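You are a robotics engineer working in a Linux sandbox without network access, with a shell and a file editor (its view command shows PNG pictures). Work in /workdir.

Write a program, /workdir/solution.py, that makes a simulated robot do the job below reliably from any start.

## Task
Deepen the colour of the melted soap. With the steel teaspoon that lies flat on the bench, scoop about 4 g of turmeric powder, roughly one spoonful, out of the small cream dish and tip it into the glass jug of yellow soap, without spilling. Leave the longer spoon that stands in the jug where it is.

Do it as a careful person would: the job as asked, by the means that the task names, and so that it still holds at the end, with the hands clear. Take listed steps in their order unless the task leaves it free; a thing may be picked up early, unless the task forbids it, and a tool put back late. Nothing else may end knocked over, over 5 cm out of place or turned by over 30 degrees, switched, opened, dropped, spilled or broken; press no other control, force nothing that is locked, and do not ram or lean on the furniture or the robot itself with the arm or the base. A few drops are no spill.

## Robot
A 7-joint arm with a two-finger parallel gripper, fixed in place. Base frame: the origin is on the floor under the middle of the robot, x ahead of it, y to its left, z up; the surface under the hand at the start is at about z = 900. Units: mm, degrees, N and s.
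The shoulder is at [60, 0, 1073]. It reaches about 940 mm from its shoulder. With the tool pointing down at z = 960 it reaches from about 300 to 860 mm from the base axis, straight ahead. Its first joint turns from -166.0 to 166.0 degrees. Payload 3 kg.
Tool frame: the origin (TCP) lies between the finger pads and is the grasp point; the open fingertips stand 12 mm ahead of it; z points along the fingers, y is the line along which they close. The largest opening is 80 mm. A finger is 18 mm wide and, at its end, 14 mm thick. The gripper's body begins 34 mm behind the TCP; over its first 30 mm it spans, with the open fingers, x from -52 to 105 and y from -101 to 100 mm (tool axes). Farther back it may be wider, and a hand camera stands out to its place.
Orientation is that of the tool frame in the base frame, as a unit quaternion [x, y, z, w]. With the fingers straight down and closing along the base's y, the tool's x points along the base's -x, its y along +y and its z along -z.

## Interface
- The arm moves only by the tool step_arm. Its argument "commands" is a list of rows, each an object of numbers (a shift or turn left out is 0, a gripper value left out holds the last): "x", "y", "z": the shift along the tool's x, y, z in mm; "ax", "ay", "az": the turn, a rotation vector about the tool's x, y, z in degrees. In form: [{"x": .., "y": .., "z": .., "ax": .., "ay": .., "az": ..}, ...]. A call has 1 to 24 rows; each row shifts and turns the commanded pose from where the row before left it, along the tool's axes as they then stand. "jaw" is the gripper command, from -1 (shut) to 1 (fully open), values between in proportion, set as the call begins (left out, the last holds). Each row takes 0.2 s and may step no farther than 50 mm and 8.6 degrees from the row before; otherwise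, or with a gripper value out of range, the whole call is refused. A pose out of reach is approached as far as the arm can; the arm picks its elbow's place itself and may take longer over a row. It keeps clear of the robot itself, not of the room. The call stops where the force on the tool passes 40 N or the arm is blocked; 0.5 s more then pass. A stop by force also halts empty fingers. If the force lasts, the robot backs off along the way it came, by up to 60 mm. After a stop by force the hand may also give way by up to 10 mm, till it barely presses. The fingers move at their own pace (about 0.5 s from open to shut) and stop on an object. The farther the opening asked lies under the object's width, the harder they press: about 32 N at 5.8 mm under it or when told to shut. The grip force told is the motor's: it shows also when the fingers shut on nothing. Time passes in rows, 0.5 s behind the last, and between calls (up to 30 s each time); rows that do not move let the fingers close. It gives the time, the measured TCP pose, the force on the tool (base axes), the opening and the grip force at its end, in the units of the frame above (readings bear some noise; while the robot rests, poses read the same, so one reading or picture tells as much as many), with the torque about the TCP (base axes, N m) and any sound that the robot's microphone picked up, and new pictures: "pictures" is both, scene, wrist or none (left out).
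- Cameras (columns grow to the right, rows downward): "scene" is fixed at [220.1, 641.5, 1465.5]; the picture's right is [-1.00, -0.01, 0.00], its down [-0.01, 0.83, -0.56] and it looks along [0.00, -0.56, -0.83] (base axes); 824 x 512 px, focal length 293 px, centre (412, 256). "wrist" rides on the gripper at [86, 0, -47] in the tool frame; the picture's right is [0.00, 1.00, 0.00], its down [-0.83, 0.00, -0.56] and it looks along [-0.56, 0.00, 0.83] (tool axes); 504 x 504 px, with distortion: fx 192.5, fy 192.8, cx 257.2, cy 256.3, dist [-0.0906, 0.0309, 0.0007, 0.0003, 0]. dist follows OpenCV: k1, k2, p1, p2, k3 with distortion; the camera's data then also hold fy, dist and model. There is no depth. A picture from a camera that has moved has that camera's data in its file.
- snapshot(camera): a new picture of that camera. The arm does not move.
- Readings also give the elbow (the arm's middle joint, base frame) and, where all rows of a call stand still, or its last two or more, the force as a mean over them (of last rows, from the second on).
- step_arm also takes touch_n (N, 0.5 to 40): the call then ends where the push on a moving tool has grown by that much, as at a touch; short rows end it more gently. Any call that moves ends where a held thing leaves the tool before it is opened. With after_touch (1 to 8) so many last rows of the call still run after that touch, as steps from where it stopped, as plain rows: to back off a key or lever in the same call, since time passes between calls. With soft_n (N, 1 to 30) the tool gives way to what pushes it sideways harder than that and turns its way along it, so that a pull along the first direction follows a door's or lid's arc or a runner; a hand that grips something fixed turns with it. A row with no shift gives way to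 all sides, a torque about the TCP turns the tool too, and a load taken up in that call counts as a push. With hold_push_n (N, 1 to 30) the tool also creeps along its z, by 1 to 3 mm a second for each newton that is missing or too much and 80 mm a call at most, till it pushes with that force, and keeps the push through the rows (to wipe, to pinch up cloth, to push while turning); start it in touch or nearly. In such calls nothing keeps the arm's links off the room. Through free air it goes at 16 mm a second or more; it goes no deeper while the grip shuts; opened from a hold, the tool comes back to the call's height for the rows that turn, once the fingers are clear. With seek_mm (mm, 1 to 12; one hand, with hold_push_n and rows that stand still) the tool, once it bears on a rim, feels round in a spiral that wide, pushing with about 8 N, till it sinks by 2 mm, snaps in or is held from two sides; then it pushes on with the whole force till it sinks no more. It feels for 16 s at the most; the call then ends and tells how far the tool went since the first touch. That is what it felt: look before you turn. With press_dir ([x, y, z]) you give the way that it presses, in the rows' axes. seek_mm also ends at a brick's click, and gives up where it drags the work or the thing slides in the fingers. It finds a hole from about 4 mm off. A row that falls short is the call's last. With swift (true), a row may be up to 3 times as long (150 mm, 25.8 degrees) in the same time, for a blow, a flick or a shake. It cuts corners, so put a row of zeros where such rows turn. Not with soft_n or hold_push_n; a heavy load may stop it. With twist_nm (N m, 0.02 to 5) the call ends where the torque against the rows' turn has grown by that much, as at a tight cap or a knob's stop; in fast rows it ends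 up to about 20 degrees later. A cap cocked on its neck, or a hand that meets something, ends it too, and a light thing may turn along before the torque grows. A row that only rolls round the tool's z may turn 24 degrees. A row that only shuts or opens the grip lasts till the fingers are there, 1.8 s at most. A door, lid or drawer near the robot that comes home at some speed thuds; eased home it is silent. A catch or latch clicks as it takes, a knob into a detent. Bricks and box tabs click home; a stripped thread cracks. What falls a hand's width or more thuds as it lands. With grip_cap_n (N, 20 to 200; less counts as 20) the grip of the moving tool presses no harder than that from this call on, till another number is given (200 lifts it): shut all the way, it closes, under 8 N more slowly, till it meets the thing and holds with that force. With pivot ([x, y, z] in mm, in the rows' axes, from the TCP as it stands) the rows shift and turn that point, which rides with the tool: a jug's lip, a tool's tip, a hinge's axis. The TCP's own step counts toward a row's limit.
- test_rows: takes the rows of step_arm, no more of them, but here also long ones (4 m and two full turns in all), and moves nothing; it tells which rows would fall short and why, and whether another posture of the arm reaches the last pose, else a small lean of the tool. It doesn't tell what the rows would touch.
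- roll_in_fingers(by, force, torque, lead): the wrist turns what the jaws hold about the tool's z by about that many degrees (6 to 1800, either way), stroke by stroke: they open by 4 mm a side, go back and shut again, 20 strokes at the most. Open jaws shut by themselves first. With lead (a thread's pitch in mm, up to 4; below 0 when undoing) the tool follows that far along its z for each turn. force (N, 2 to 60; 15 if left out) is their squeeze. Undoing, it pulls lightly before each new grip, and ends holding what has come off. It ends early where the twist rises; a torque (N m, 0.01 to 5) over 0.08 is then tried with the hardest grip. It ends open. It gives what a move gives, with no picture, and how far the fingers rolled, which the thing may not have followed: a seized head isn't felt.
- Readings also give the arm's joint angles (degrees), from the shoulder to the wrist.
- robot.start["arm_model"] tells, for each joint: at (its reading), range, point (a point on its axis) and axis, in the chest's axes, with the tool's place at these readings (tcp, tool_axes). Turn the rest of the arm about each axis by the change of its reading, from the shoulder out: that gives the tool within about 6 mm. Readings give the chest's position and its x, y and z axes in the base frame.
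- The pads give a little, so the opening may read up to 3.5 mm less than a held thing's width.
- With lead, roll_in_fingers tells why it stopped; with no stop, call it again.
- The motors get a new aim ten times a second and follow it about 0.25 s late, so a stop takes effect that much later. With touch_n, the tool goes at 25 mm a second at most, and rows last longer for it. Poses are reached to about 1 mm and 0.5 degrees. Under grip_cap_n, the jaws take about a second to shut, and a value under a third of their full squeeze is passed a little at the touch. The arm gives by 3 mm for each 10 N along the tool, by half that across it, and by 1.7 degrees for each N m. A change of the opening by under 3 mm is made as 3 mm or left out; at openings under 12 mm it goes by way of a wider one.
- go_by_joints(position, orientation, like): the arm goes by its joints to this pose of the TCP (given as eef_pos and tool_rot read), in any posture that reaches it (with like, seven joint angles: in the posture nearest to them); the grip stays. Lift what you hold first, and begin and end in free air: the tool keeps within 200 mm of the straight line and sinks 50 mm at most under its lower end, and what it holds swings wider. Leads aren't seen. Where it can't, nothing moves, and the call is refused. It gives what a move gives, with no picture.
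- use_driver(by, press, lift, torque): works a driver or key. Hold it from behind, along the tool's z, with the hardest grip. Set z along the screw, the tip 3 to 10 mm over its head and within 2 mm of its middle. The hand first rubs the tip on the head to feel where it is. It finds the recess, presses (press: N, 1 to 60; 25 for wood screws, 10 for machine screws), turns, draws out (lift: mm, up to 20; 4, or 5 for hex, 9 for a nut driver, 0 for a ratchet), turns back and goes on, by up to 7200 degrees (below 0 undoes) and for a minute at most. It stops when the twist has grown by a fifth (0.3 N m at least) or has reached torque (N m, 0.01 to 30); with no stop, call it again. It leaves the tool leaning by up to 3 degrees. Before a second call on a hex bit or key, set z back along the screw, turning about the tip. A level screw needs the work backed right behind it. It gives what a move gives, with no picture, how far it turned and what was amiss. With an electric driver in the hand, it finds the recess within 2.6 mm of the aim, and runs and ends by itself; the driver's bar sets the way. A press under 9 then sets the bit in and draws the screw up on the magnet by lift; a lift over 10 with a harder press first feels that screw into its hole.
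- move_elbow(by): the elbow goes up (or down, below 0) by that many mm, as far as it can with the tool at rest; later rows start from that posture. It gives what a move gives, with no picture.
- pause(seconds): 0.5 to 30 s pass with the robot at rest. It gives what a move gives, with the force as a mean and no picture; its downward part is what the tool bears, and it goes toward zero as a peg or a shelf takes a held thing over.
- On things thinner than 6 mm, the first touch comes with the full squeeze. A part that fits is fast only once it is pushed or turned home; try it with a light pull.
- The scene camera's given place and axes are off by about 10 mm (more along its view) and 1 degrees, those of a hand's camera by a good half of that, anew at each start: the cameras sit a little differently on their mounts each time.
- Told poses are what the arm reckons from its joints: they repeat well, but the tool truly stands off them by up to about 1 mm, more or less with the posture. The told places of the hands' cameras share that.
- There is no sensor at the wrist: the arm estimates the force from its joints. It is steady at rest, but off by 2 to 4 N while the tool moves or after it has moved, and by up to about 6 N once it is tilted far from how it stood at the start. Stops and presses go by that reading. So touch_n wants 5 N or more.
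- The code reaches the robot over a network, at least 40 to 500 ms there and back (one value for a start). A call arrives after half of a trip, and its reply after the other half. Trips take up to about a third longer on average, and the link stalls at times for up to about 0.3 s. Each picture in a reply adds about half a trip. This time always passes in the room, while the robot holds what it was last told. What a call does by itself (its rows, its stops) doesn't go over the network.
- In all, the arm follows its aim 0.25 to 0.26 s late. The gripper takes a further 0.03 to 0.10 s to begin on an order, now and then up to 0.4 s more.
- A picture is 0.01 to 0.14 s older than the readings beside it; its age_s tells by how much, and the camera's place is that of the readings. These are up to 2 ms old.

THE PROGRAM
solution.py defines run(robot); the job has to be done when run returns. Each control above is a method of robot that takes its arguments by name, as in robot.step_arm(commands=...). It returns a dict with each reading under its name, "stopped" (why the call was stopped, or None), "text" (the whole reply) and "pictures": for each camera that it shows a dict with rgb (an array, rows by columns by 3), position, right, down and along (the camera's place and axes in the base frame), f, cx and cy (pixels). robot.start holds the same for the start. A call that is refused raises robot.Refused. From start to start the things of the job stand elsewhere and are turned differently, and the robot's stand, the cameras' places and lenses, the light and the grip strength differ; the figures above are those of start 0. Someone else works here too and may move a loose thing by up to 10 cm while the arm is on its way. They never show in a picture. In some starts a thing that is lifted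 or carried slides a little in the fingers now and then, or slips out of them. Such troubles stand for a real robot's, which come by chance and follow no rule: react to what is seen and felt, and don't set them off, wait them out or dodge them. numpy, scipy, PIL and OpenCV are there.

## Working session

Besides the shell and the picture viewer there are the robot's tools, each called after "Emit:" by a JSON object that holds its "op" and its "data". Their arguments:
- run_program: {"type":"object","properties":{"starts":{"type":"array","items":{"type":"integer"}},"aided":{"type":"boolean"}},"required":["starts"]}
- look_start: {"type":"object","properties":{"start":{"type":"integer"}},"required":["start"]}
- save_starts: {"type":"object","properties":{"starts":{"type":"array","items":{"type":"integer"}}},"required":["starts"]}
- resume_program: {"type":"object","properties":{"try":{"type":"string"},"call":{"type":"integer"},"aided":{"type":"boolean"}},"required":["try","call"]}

Start 0 reads:
t: 0.0
eef_pos: [313.8, 359.3, 1206.2]
tool_rot: [0.0, 1.0, 0.001, 0.0]
force: [0.0, 0.0, 0.0]
ft_torque: [0.0, 0.0, 0.0]
opening: 79.9
finger_force: 0.0
joint angles: [51.7, -21.9, 2.5, 121.6, 1.0, 80.1, 53.9]
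elbow: [31.9, -30.0, 1397.0]
chest position: [0.2, 0.0, 1073.0]
chest axes: [[1.0, 0.0, 0.0], [0.0, 1.0, 0.0], [0.0, 0.0, 1.0]]
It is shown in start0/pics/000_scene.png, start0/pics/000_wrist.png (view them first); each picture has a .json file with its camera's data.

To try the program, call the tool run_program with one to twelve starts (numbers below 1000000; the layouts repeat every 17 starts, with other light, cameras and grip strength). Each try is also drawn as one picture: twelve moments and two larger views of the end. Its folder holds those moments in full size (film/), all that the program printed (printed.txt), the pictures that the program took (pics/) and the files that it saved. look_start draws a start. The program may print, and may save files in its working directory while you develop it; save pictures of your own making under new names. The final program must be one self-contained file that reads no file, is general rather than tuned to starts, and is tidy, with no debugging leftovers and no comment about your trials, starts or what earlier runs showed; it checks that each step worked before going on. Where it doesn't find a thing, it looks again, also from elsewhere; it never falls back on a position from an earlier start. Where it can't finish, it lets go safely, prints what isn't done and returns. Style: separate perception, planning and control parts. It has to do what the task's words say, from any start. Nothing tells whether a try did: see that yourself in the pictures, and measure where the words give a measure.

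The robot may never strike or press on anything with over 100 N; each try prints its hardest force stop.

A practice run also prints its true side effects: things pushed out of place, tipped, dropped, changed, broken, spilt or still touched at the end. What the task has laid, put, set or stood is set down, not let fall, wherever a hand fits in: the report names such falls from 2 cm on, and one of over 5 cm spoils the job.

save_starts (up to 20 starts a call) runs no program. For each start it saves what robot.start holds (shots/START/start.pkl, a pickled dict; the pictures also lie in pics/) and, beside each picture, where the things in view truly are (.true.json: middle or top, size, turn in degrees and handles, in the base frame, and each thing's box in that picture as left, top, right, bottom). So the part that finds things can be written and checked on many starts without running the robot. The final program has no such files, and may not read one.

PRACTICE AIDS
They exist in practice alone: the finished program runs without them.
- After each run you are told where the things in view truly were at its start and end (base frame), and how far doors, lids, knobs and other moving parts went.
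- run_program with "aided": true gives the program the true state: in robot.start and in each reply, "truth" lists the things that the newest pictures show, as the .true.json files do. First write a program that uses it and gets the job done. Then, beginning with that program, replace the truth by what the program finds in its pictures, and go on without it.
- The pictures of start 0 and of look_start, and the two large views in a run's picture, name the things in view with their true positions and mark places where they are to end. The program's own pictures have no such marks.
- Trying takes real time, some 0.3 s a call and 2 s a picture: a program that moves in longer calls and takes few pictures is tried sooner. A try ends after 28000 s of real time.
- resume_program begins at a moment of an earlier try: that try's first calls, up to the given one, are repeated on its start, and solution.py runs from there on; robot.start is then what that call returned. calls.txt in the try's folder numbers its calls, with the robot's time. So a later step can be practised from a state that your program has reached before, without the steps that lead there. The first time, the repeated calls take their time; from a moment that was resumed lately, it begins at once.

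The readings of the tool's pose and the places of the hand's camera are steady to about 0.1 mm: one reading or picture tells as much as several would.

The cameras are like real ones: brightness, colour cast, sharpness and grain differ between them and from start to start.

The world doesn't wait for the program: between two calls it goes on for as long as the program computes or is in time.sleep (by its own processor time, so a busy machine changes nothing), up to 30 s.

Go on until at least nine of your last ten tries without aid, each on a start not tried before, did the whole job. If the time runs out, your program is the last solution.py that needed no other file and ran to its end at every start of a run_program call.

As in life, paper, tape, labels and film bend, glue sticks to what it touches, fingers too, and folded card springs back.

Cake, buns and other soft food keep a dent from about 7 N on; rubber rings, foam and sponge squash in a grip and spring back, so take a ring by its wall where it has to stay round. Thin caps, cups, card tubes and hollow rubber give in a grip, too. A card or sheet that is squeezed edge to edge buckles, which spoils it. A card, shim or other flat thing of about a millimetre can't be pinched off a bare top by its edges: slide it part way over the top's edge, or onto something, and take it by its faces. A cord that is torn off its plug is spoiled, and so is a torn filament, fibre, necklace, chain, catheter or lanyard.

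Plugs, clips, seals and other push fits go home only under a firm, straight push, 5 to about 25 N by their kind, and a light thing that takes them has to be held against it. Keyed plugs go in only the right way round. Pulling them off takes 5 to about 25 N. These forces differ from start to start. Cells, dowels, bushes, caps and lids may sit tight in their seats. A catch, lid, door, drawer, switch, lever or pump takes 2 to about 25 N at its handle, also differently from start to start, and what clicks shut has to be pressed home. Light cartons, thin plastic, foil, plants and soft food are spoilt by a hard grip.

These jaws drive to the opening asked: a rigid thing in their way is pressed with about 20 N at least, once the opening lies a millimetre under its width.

```bash
cd /workdir; ls -laR . | head -50; cat start0/pics/*.json; nproc; python3 -V; python3 -c "import cv2, scipy, numpy; print(cv2.__version__, scipy.__version__, numpy.__version__)"
```

```text
.:
total 16
drwxr-xr-x  4 agent agent 4096 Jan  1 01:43 .
drwxr-xr-x 22 root  root  4096 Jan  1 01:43 ..
drwxr-xr-x  2 agent agent 4096 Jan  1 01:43 pics
drwxr-xr-x  3 agent agent 4096 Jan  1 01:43 start0

./pics:
total 8
drwxr-xr-x 2 agent agent 4096 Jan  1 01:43 .
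drwxr-xr-x 4 agent agent 4096 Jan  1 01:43 ..

./start0:
total 12
drwxr-xr-x 3 agent agent 4096 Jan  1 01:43 .
drwxr-xr-x 4 agent agent 4096 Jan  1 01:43 ..
drwxr-xr-x 2 agent agent 4096 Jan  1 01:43 pics

./start0/pics:
total 1012
drwxr-xr-x 2 agent agent   4096 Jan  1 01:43 .
drwxr-xr-x 3 agent agent   4096 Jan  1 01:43 ..
-rw-r--r-- 1 agent agent    194 Jan  1  1970 000_scene.json
-rw-r--r-- 1 agent agent 706316 Jan  1  1970 000_scene.png
-rw-r--r-- 1 agent agent    270 Jan  1  1970 000_wrist.json
-rw-r--r-- 1 agent agent 310632 Jan  1  1970 000_wrist.png
{"position": [220.1, 641.5, 1465.5], "right": [-1.0, -0.0065, 0.0], "down": [-0.0054, 0.8279, -0.5609], "along": [0.0036, -0.5608, -0.8279], "f": 293.4, "cx": 412.0, "cy": 256.0, "age_s": 0.045}{"position": [227.7, 360.1, 1252.7], "right": [0.0002, 1.0, 0.002], "down": [0.8259, -0.0013, 0.5637], "along": [0.5637, 0.0017, -0.8259], "f": 192.5, "cx": 257.2, "cy": 256.3, "fy": 192.8, "dist": [-0.0906, 0.0309, 0.0007, 0.0003, 0], "model": "radial", "age_s": 0.042}2
Python 3.13.15
4.12.0 1.16.1 2.3.5
```

View /workdir/start0/pics/000_scene.png

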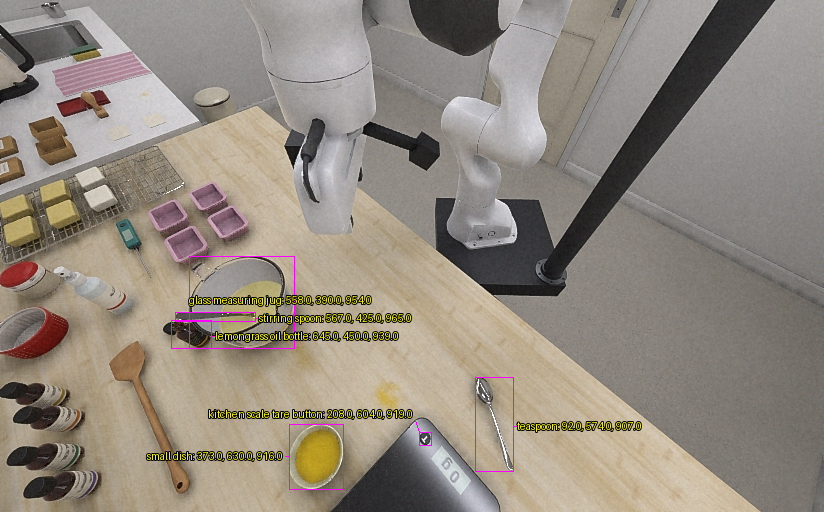

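View /workdir/start0/pics/000_wrist.png

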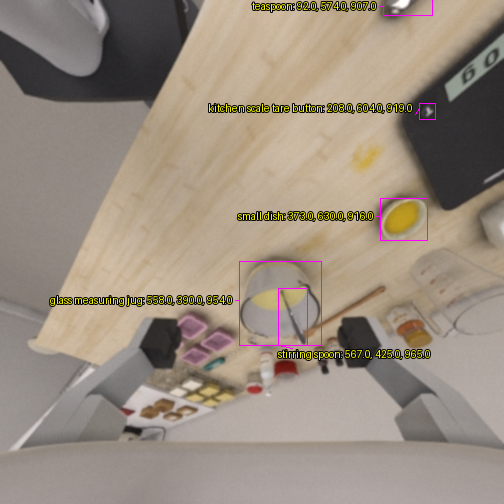

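Emit:
{"op": "save_starts", "data": {"starts": [0,1,2,3,4,5,6,7,8,9,10,11,12,13,14,15,16]}}

```text
shots/0: start.pkl, pics/000_scene.true.json, pics/000_wrist.true.json
shots/1: start.pkl, pics/000_scene.true.json, pics/000_wrist.true.json
shots/2: start.pkl, pics/000_scene.true.json, pics/000_wrist.true.json
shots/3: start.pkl, pics/000_scene.true.json, pics/000_wrist.true.json
shots/4: start.pkl, pics/000_scene.true.json, pics/000_wrist.true.json
shots/5: start.pkl, pics/000_scene.true.json, pics/000_wrist.true.json
shots/6: start.pkl, pics/000_scene.true.json, pics/000_wrist.true.json
shots/7: start.pkl, pics/000_scene.true.json, pics/000_wrist.true.json
shots/8: start.pkl, pics/000_scene.true.json, pics/000_wrist.true.json
shots/9: start.pkl, pics/000_scene.true.json, pics/000_wrist.true.json
shots/10: start.pkl, pics/000_scene.true.json, pics/000_wrist.true.json
shots/11: start.pkl, pics/000_scene.true.json, pics/000_wrist.true.json
shots/12: start.pkl, pics/000_scene.true.json, pics/000_wrist.true.json
shots/13: start.pkl, pics/000_scene.true.json, pics/000_wrist.true.json
shots/14: start.pkl, pics/000_scene.true.json, pics/000_wrist.true.json
shots/15: start.pkl, pics/000_scene.true.json, pics/000_wrist.true.json
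shots/16: start.pkl, pics/000_scene.true.json, pics/000_wrist.true.json
```

```bash
cd /workdir; ls -R shots | head -30; cat shots/0/pics/*.true.json
```

```text
shots:
0
1
10
11
12
13
14
15
16
2
3
4
5
6
7
8
9

shots/0:
pics
start.pkl

shots/0/pics:
000_scene.json
000_scene.png
000_scene.true.json
000_wrist.json
000_wrist.png
000_wrist.true.json
{"time_s": 0.0, "things": [{"name": "teaspoon", "centre": [92.0, 574.0, 907.0], "size": [140.0, 29.0, 14.0], "yaw": -75.0, "tilt": 0, "foot_top_z": [900.0, 914.0], "handles": [[87.0, 593.0, 907.0]], "box": [475, 377, 513, 471]}, {"name": "small dish", "centre": [373.0, 630.0, 916.0], "size": [81.0, 81.0, 32.0], "yaw": 153.0, "tilt": 0, "foot_top_z": [900.0, 932.0], "box": [289, 424, 343, 489]}, {"name": "glass measuring jug", "centre": [558.0, 390.0, 954.0], "size": [220.0, 159.0, 109.0], "yaw": 151.0, "tilt": 0, "foot_top_z": [900.0, 1009.0], "handles": [[649.0, 341.0, 966.0]], "box": [189, 256, 294, 348]}, {"name": "stirring spoon", "centre": [567.0, 425.0, 965.0], "size": [163.0, 32.0, 10.0], "yaw": -147.0, "tilt": 48, "foot_top_z": [901.0, 1029.0], "box": [175, 312, 255, 321]}, {"name": "kitchen scale tare button", "centre": [208.0, 604.0, 919.0], "handles": [[208.0, 604.0, 921.0]], "moves": "slides", "axis": [0.0, 0.0, -1.0], "now": -0.0, "shut_open": [0.0, 2.0], "box": [419, 432, 431, 445]}, {"name": "lemongrass oil bottle", "centre": [645.0, 450.0, 939.0], "size": [33.0, 33.0, 79.0], "yaw": -35.0, "tilt": 0, "foot_top_z": [900.0, 979.0], "box": [171, 320, 211, 348]}]}{"time_s": 0.0, "things": [{"name": "teaspoon", "centre": [92.0, 574.0, 907.0], "size": [140.0, 29.0, 14.0], "yaw": -75.0, "tilt": 0, "foot_top_z": [900.0, 914.0], "handles": [[87.0, 593.0, 907.0]], "box": [383, -18, 432, 15]}, {"name": "small dish", "centre":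 [373.0, 630.0, 916.0], "size": [81.0, 81.0, 32.0], "yaw": 153.0, "tilt": 0, "foot_top_z": [900.0, 932.0], "box": [380, 198, 427, 240]}, {"name": "glass measuring jug", "centre": [558.0, 390.0, 954.0], "size": [220.0, 159.0, 109.0], "yaw": 151.0, "tilt": 0, "foot_top_z": [900.0, 1009.0], "handles": [[649.0, 341.0, 966.0]], "box": [239, 261, 321, 345]}, {"name": "stirring spoon", "centre": [567.0, 425.0, 965.0], "size": [163.0, 32.0, 10.0], "yaw": -147.0, "tilt": 48, "foot_top_z": [901.0, 1029.0], "box": [278, 288, 307, 345]}, {"name": "kitchen scale tare button", "centre": [208.0, 604.0, 919.0], "handles": [[208.0, 604.0, 921.0]], "moves": "slides", "axis": [0.0, 0.0, -1.0], "now": -0.0, "shut_open": [0.0, 2.0], "box": [419, 103, 435, 119]}, {"name": "lemongrass oil bottle", "centre": [645.0, 450.0, 939.0], "size": [33.0, 33.0, 79.0], "yaw": -35.0, "tilt": 0, "foot_top_z": [900.0, 979.0]}]}
```

```bash
cd /workdir; cat > summ.py <<'E'
import json,pickle,numpy as np,cv2
for s in range(17):
    st=pickle.load(open(f'shots/{s}/start.pkl','rb'))
    if s==0:
        for k,v in st.items():
            if k!='pictures': print(k,repr(v))
        for c,p in st['pictures'].items(): print(c,{k:v for k,v in p.items() if k!='rgb'})
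    print('---',s,st['eef_pos'],st['tool_rot'],st['pictures']['scene']['position'],st['pictures']['scene']['along'],st['pictures']['scene']['f'],st['chest position'] if 'chest position' in st else '')
    seen={}
    for c in ['scene','wrist']:
        for t in json.load(open(f'shots/{s}/pics/000_{c}.true.json'))['things']:
            seen.setdefault(t['name'],t)
    for n,t in seen.items(): print('   ',n,t['centre'],t.get('size'),t.get('yaw'),t.get('tilt'),t.get('foot_top_z'),t.get('handles'))
ims=[pickle.load(open(f'shots/{s}/start.pkl','rb'))['pictures']['scene']['rgb'] for s in range(17)]
print([i.shape for i in ims])
E
python3 summ.py
```

```text
stopped None
text 't: 0.0\neef_pos: [313.8, 359.3, 1206.2]\ntool_rot: [0.0, 1.0, 0.001, 0.0]\nforce: [0.0, 0.0, 0.0]\nft_torque: [0.0, 0.0, 0.0]\nopening: 79.9\nfinger_force: 0.0\njoint angles: [51.7, -21.9, 2.5, 121.6, 1.0, 80.1, 53.9]\nelbow: [31.9, -30.0, 1397.0]\nchest position: [0.2, 0.0, 1073.0]\nchest axes: [[1.0, 0.0, 0.0], [0.0, 1.0, 0.0], [0.0, 0.0, 1.0]]'
t 0.0
eef_pos [313.8, 359.3, 1206.2]
tool_rot [0.0, 1.0, 0.001, 0.0]
force [0.0, 0.0, 0.0]
ft_torque [0.0, 0.0, 0.0]
opening 79.9
finger_force 0.0
joint angles [51.7, -21.9, 2.5, 121.6, 1.0, 80.1, 53.9]
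elbow [31.9, -30.0, 1397.0]
chest position [0.2, 0.0, 1073.0]
chest axes [[1.0, 0.0, 0.0], [0.0, 1.0, 0.0], [0.0, 0.0, 1.0]]
arm_model {'at': [51.75, -21.85, 2.5, 121.62, 0.97, 80.11, 53.88], 'range': [[-164.0, 164.0], [-99.0, 99.0], [-164.0, 164.0], [6.0, 174.0], [-164.0, 164.0], [-33.0, 179.0], [-209.0, 119.0]], 'point': [[60.0, 0.0, 0.0], [60.0, 0.0, 0.0], [-12.8, -92.4, 293.3], [31.7, -30.1, 324.0], [261.8, 287.9, 340.0], [261.8, 287.9, 340.0], [313.7, 359.1, 233.1]], 'axis': [[0.0, 0.0, 1.0], [-0.7853, 0.6191, 0.0], [-0.2304, -0.2923, 0.9281], [-0.8096, 0.5867, -0.0162], [0.5805, 0.7963, -0.17], [-0.808, 0.5891, 0.0005], [0.0007, 0.0018, -1.0]], 'slides': [False, False, False, False, False, False, False], 'tcp': [313.8, 359.3, 133.1], 'tool_axes': [[-1.0, -0.0004, -0.0007], [-0.0004, 1.0, 0.0017], [0.0007, 0.0018, -1.0]]}
scene {'position': array([ 220.1,  641.5, 1465.5]), 'right': array([-1.    , -0.0065,  0.    ]), 'down': array([-0.0054,  0.8279, -0.5609]), 'along': array([ 0.0036, -0.5608, -0.8279]), 'f': 293.4, 'cx': 412.0, 'cy': 256.0, 'age_s': 0.045}
wrist {'position': array([ 227.7,  360.1, 1252.7]), 'right': array([2.e-04, 1.e+00, 2.e-03]), 'down': array([ 0.8259, -0.0013,  0.5637]), 'along': array([ 0.5637,  0.0017, -0.8259]), 'f': 192.5, 'cx': 257.2, 'cy': 256.3, 'fy': 192.8, 'dist': array([-0.0906,  0.0309,  0.0007,  0.0003,  0.    ]), 'model': 'radial', 'age_s': 0.042}
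--- 0 [313.8, 359.3, 1206.2] [0.0, 1.0, 0.001, 0.0] [ 220.1  641.5 1465.5] [ 0.0036 -0.5608 -0.8279] 293.4 [0.2, 0.0, 1073.0]
    teaspoon [92.0, 574.0, 907.0] [140.0, 29.0, 14.0] -75.0 0 [900.0, 914.0] [[87.0, 593.0, 907.0]]
    small dish [373.0, 630.0, 916.0] [81.0, 81.0, 32.0] 153.0 0 [900.0, 932.0] None
    glass measuring jug [558.0, 390.0, 954.0] [220.0, 159.0, 109.0] 151.0 0 [900.0, 1009.0] [[649.0, 341.0, 966.0]]
    stirring spoon [567.0, 425.0, 965.0] [163.0, 32.0, 10.0] -147.0 48 [901.0, 1029.0] None
    kitchen scale tare button [208.0, 604.0, 919.0] None None None None [[208.0, 604.0, 921.0]]
    lemongrass oil bottle [645.0, 450.0, 939.0] [33.0, 33.0, 79.0] -35.0 0 [900.0, 979.0] None
--- 1 [6.3, 454.0, 1235.4] [0.001, 1.0, 0.0, -0.001] [ 222.1  642.2 1625.2] [ 0.1343 -0.5171 -0.8453] 407.7 [-0.1, -0.0, 1073.0]
    teaspoon [307.0, 288.0, 907.0] [140.0, 29.0, 14.0] 31.0 0 [900.0, 914.0] [[291.0, 278.0, 907.0]]
    small dish [358.0, 542.0, 916.0] [81.0, 81.0, 32.0] -161.0 0 [900.0, 932.0] None
    glass measuring jug [558.0, 390.0, 954.0] [220.0, 159.0, 109.0] 152.0 0 [900.0, 1009.0] [[649.0, 341.0, 966.0]]
    kitchen scale tare button [208.0, 604.0, 919.0] None None None None [[208.0, 604.0, 921.0]]
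--- 2 [286.5, 329.2, 1207.0] [-0.001, 1.0, 0.0, 0.0] [  53.9  645.  1624.3] [ 0.2578 -0.3289 -0.9085] 382.7 [0.0, 0.2, 1073.1]
    teaspoon [76.0, 714.0, 907.0] [140.0, 29.0, 14.0] 83.0 0 [900.0, 914.0] [[74.0, 695.0, 907.0]]
    small dish [335.0, 670.0, 916.0] [81.0, 81.0, 32.0] 138.0 0 [900.0, 932.0] None
    glass measuring jug [593.0, 496.0, 954.0] [220.0, 159.0, 109.0] 152.0 0 [900.0, 1009.0] [[684.0, 447.0, 966.0]]
    stirring spoon [602.0, 531.0, 965.0] [163.0, 32.0, 10.0] -147.0 48 [901.0, 1029.0] None
--- 3 [-27.0, 484.5, 1158.8] [-0.001, 1.0, 0.0, 0.0] [ 395.6  644.  1464.9] [-0.2931 -0.3969 -0.8698] 344.2 [0.1, 0.0, 1073.0]
    teaspoon [111.0, 477.0, 907.0] [140.0, 29.0, 14.0] -65.0 0 [900.0, 914.0] [[103.0, 495.0, 907.0]]
    small dish [196.0, 313.0, 916.0] [81.0, 81.0, 32.0] 77.0 0 [900.0, 932.0] None
    glass measuring jug [487.0, 461.0, 954.0] [220.0, 159.0, 109.0] 152.0 0 [900.0, 1009.0] [[578.0, 412.0, 966.0]]
    kitchen scale tare button [137.0, 675.0, 919.0] None None None None [[137.0, 675.0, 921.0]]
    kitchen scale [159.0, 774.0, 909.0] [170.0, 220.0, 18.0] -45.0 0 [900.0, 918.0] None
--- 4 [204.2, 521.0, 1215.5] [-0.002, 1.0, -0.001, 0.0] [ 395.3  643.6 1465.2] [-0.3139 -0.428  -0.8475] 286.2 [-0.1, 0.1, 1073.0]
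    teaspoon [179.0, 568.0, 907.0] [140.0, 29.0, 14.0] 100.0 0 [900.0, 914.0] [[182.0, 549.0, 907.0]]
    small dish [282.0, 468.0, 916.0] [81.0, 81.0, 32.0] -149.0 0 [900.0, 932.0] None
    glass measuring jug [558.0, 461.0, 954.0] [220.0, 159.0, 109.0] 152.0 0 [900.0, 1009.0] [[649.0, 412.0, 966.0]]
    kitchen scale tare button [208.0, 675.0, 919.0] None None None None [[208.0, 675.0, 921.0]]
    kitchen scale [230.0, 774.0, 909.0] [170.0, 220.0, 18.0] -45.0 0 [900.0, 918.0] None
    stirring spoon [567.0, 496.0, 965.0] [163.0, 32.0, 10.0] -147.0 48 [901.0, 1029.0] None
--- 5 [-63.9, 496.6, 1180.8] [-0.001, 1.0, 0.001, -0.001] [  51.   642.9 1464.7] [ 0.0675 -0.4706 -0.8798] 358.3 [0.0, -0.0, 1072.9]
    teaspoon [124.0, 517.0, 907.0] [140.0, 29.0, 14.0] -132.0 0 [900.0, 914.0] [[137.0, 531.0, 907.0]]
    small dish [365.0, 711.0, 916.0] [81.0, 81.0, 32.0] -154.0 0 [900.0, 932.0] None
    glass measuring jug [558.0, 532.0, 954.0] [220.0, 159.0, 109.0] 152.0 0 [900.0, 1009.0] [[649.0, 483.0, 966.0]]
--- 6 [284.7, 482.3, 1147.4] [0.0, 1.0, 0.0, 0.001] [ 399.7 -639.1 1627.6] [-0.0193  0.7233 -0.6903] 340.7 [0.0, 0.1, 1073.0]
    teaspoon [8.0, 571.0, 907.0] [140.0, 29.0, 14.0] 110.0 0 [900.0, 914.0] [[15.0, 553.0, 907.0]]
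    small dish [305.0, 337.0, 916.0] [81.0, 81.0, 32.0] -38.0 0 [900.0, 932.0] None
    glass measuring jug [558.0, 461.0, 954.0] [220.0, 159.0, 109.0] 151.0 0 [900.0, 1009.0] [[649.0, 412.0, 966.0]]
    kitchen scale tare button [208.0, 675.0, 919.0] None None None None [[208.0, 675.0, 921.0]]
    stirring spoon [567.0, 495.0, 965.0] [163.0, 32.0, 10.0] -147.0 48 [901.0, 1029.0] None
    kitchen scale [230.0, 774.0, 909.0] [170.0, 220.0, 18.0] -45.0 0 [900.0, 918.0] None
    lemongrass oil bottle [645.0, 521.0, 939.0] [33.0, 33.0, 79.0] -35.0 0 [900.0, 979.0] None
--- 7 [-115.1, 471.4, 1143.7] [0.0, 1.0, 0.0, 0.0] [ 396.   643.4 1465. ] [-0.2657 -0.4328 -0.8615] 362.6 [-0.0, -0.1, 1072.9]
    teaspoon [-11.0, 514.0, 907.0] [140.0, 29.0, 14.0] 103.0 0 [900.0, 914.0] [[-6.0, 495.0, 907.0]]
    small dish [241.0, 360.0, 916.0] [81.0, 81.0, 32.0] -134.0 0 [900.0, 932.0] None
    glass measuring jug [523.0, 426.0, 954.0] [220.0, 159.0, 109.0] 151.0 0 [900.0, 1009.0] [[614.0, 376.0, 966.0]]
    kitchen scale tare button [173.0, 639.0, 919.0] None None None None [[173.0, 639.0, 921.0]]
--- 8 [328.0, 402.0, 1211.1] [0.0, 1.0, 0.0, 0.0] [ 401.3  640.6 1466.2] [ 0.0835 -0.6207 -0.7796] 401.6 [-0.0, 0.1, 1073.0]
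    teaspoon [338.0, 352.0, 907.0] [140.0, 29.0, 14.0] -150.0 0 [900.0, 914.0] [[355.0, 362.0, 907.0]]
    small dish [599.0, 216.0, 916.0] [81.0, 81.0, 32.0] 22.0 0 [900.0, 932.0] None
    glass measuring jug [671.0, -69.0, 954.0] [220.0, 159.0, 109.0] 106.0 0 [900.0, 1009.0] [[700.0, -168.0, 966.0]]
    kitchen scale tare button [574.0, 330.0, 919.0] None None None None [[574.0, 330.0, 921.0]]
    microwave time dial [663.0, 621.0, 1046.0] None None None None [[660.0, 621.0, 1046.0]]
    kitchen scale [660.0, 385.0, 909.0] [170.0, 220.0, 18.0] -90.0 0 [900.0, 918.0] None
--- 9 [110.5, 365.4, 1164.3] [-0.002, 1.0, 0.001, 0.0] [ 401.1  641.5 1625.5] [ 0.0725 -0.5586 -0.8262] 326.0 [0.2, 0.3, 1072.9]
    teaspoon [57.0, 576.0, 907.0] [140.0, 29.0, 14.0] -132.0 0 [900.0, 914.0] [[70.0, 591.0, 907.0]]
    small dish [406.0, 329.0, 916.0] [81.0, 81.0, 32.0] -85.0 0 [900.0, 932.0] None
    glass measuring jug [558.0, 461.0, 954.0] [220.0, 159.0, 109.0] 152.0 0 [900.0, 1009.0] [[649.0, 412.0, 966.0]]
    kitchen scale tare button [208.0, 675.0, 919.0] None None None None [[208.0, 675.0, 921.0]]
--- 10 [33.7, 373.0, 1168.5] [-0.001, 1.0, 0.0, 0.0] [ 218.9  642.7 1464.8] [-0.0683 -0.4819 -0.8736] 356.4 [0.0, 0.0, 1073.0]
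    teaspoon [-10.0, 581.0, 907.0] [140.0, 29.0, 14.0] -40.0 0 [900.0, 914.0] [[-25.0, 594.0, 907.0]]
    small dish [234.0, 535.0, 916.0] [81.0, 81.0, 32.0] -156.0 0 [900.0, 932.0] None
    glass measuring jug [487.0, 461.0, 954.0] [220.0, 159.0, 109.0] 152.0 0 [900.0, 1009.0] [[578.0, 412.0, 966.0]]
    kitchen scale tare button [137.0, 675.0, 919.0] None None None None [[137.0, 675.0, 921.0]]
--- 11 [-45.8, 479.5, 1229.7] [-0.001, 1.0, 0.0, 0.001] [ 393.9  647.6 1624.4] [-0.4073 -0.1585 -0.8994] 318.4 [-0.0, -0.0, 1072.9]
    teaspoon [172.0, 556.0, 907.0] [140.0, 29.0, 14.0] 177.0 0 [900.0, 914.0] [[192.0, 555.0, 907.0]]
    small dish [175.0, 376.0, 916.0] [81.0, 81.0, 32.0] 77.0 0 [900.0, 932.0] None
    glass measuring jug [558.0, 461.0, 954.0] [220.0, 159.0, 109.0] 152.0 0 [900.0, 1009.0] [[649.0, 412.0, 966.0]]
    kitchen scale tare button [208.0, 675.0, 919.0] None None None None [[208.0, 675.0, 921.0]]
--- 12 [525.8, 21.1, 1167.8] [0.0, 1.0, -0.001, 0.001] [ 220.   639.1 1467.6] [ 0.     -0.7215 -0.6924] 320.0 [0.0, 0.2, 1072.9]
    teaspoon [234.0, 264.0, 907.0] [140.0, 29.0, 14.0] -24.0 0 [900.0, 914.0] [[216.0, 272.0, 907.0]]
    small dish [251.0, 402.0, 916.0] [81.0, 81.0, 32.0] -90.0 0 [900.0, 932.0] None
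    glass measuring jug [558.0, 390.0, 954.0] [220.0, 159.0, 109.0] 152.0 0 [900.0, 1009.0] [[649.0, 341.0, 966.0]]
    soap mould [693.0, 163.0, 914.0] [81.0, 59.0, 29.0] -45.0 0 [900.0, 929.0] None
--- 13 [422.5, 68.0, 1241.5] [0.0, 1.0, 0.0, 0.0] [  58.9  503.4 1626.2] [ 0.5882  0.2209 -0.7779] 274.5 [-0.0, -0.1, 1072.9]
    teaspoon [62.0, 508.0, 907.0] [140.0, 29.0, 14.0] 117.0 0 [900.0, 914.0] [[71.0, 491.0, 907.0]]
    small dish [484.0, 592.0, 916.0] [81.0, 81.0, 32.0] 62.0 0 [900.0, 932.0] None
    glass measuring jug [593.0, 426.0, 954.0] [220.0, 159.0, 109.0] 151.0 0 [900.0, 1009.0] [[684.0, 376.0, 966.0]]
--- 14 [-69.8, 503.0, 1247.0] [-0.001, 1.0, 0.0, 0.0] [ 405.9 -636.5 1634.9] [ 0.3906  0.8969 -0.2073] 344.6 [-0.1, 0.1, 1073.0]
    teaspoon [52.0, 692.0, 907.0] [140.0, 29.0, 14.0] -78.0 0 [900.0, 914.0] [[48.0, 711.0, 907.0]]
    small dish [329.0, 709.0, 916.0] [81.0, 81.0, 32.0] 79.0 0 [900.0, 932.0] None
    glass measuring jug [558.0, 532.0, 954.0] [220.0, 159.0, 109.0] 152.0 0 [900.0, 1009.0] [[649.0, 483.0, 966.0]]
--- 15 [142.0, 477.1, 1207.0] [0.0, 1.0, 0.0, 0.0] [ 408.9 -639.  1633. ] [ 0.5945  0.7317 -0.3333] 324.2 [0.1, -0.2, 1073.1]
    teaspoon [275.0, 482.0, 907.0] [140.0, 29.0, 14.0] 34.0 0 [900.0, 914.0] [[259.0, 471.0, 907.0]]
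    small dish [384.0, 315.0, 916.0] [81.0, 81.0, 32.0] -23.0 0 [900.0, 932.0] None
    glass measuring jug [523.0, 426.0, 954.0] [220.0, 159.0, 109.0] 151.0 0 [900.0, 1009.0] [[614.0, 376.0, 966.0]]
    kitchen scale tare button [173.0, 639.0, 919.0] None None None None [[173.0, 639.0, 921.0]]
    kitchen scale [194.0, 739.0, 909.0] [170.0, 220.0, 18.0] -45.0 0 [900.0, 918.0] None
--- 16 [79.2, 527.2, 1203.8] [0.0, 1.0, 0.001, 0.001] [ 396.5 -486.3 1632.8] [-0.2352  0.9087 -0.3449] 421.2 [0.1, -0.1, 1073.1]
    teaspoon [127.0, 680.0, 907.0] [140.0, 29.0, 14.0] -167.0 0 [900.0, 914.0] [[145.0, 684.0, 907.0]]
    small dish [369.0, 376.0, 916.0] [81.0, 81.0, 32.0] 54.0 0 [900.0, 932.0] None
    glass measuring jug [593.0, 496.0, 954.0] [220.0, 159.0, 109.0] 151.0 0 [900.0, 1009.0] [[684.0, 447.0, 966.0]]
    kitchen scale tare button [243.0, 710.0, 919.0] None None None None [[243.0, 710.0, 921.0]]
    kitchen scale [265.0, 810.0, 909.0] [170.0, 220.0, 18.0] -45.0 0 [900.0, 918.0] None
[(512, 824, 3), (512, 824, 3), (512, 824, 3), (512, 824, 3), (512, 824, 3), (512, 824, 3), (512, 824, 3), (512, 824, 3), (512, 824, 3), (512, 824, 3), (512, 824, 3), (512, 824, 3), (512, 824, 3), (512, 824, 3), (512, 824, 3), (512, 824, 3), (512, 824, 3)]
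```

```bash
cd /workdir; mkdir -p v; cat > mont.py <<'E'
import pickle,numpy as np,cv2
for cam,per,cols in [('scene',6,2),('wrist',9,3)]:
    ims=[pickle.load(open(f'shots/{s}/start.pkl','rb'))['pictures'][cam]['rgb'][:,:,::-1].copy() for s in range(17)]
    for s,i in enumerate(ims): cv2.putText(i,str(s),(5,25),0,1,(0,0,255),2)
    for k in range(0,17,per):
        g=ims[k:k+per]
        while len(g)<per: g.append(np.zeros_like(ims[0]))
        cv2.imwrite(f'v/{cam}{k}.png',np.vstack([np.hstack(g[r:r+cols]) for r in range(0,per,cols)]))
E
python3 mont.py; ls v
```

```text
scene0.png
scene12.png
scene6.png
wrist0.png
wrist9.png
```

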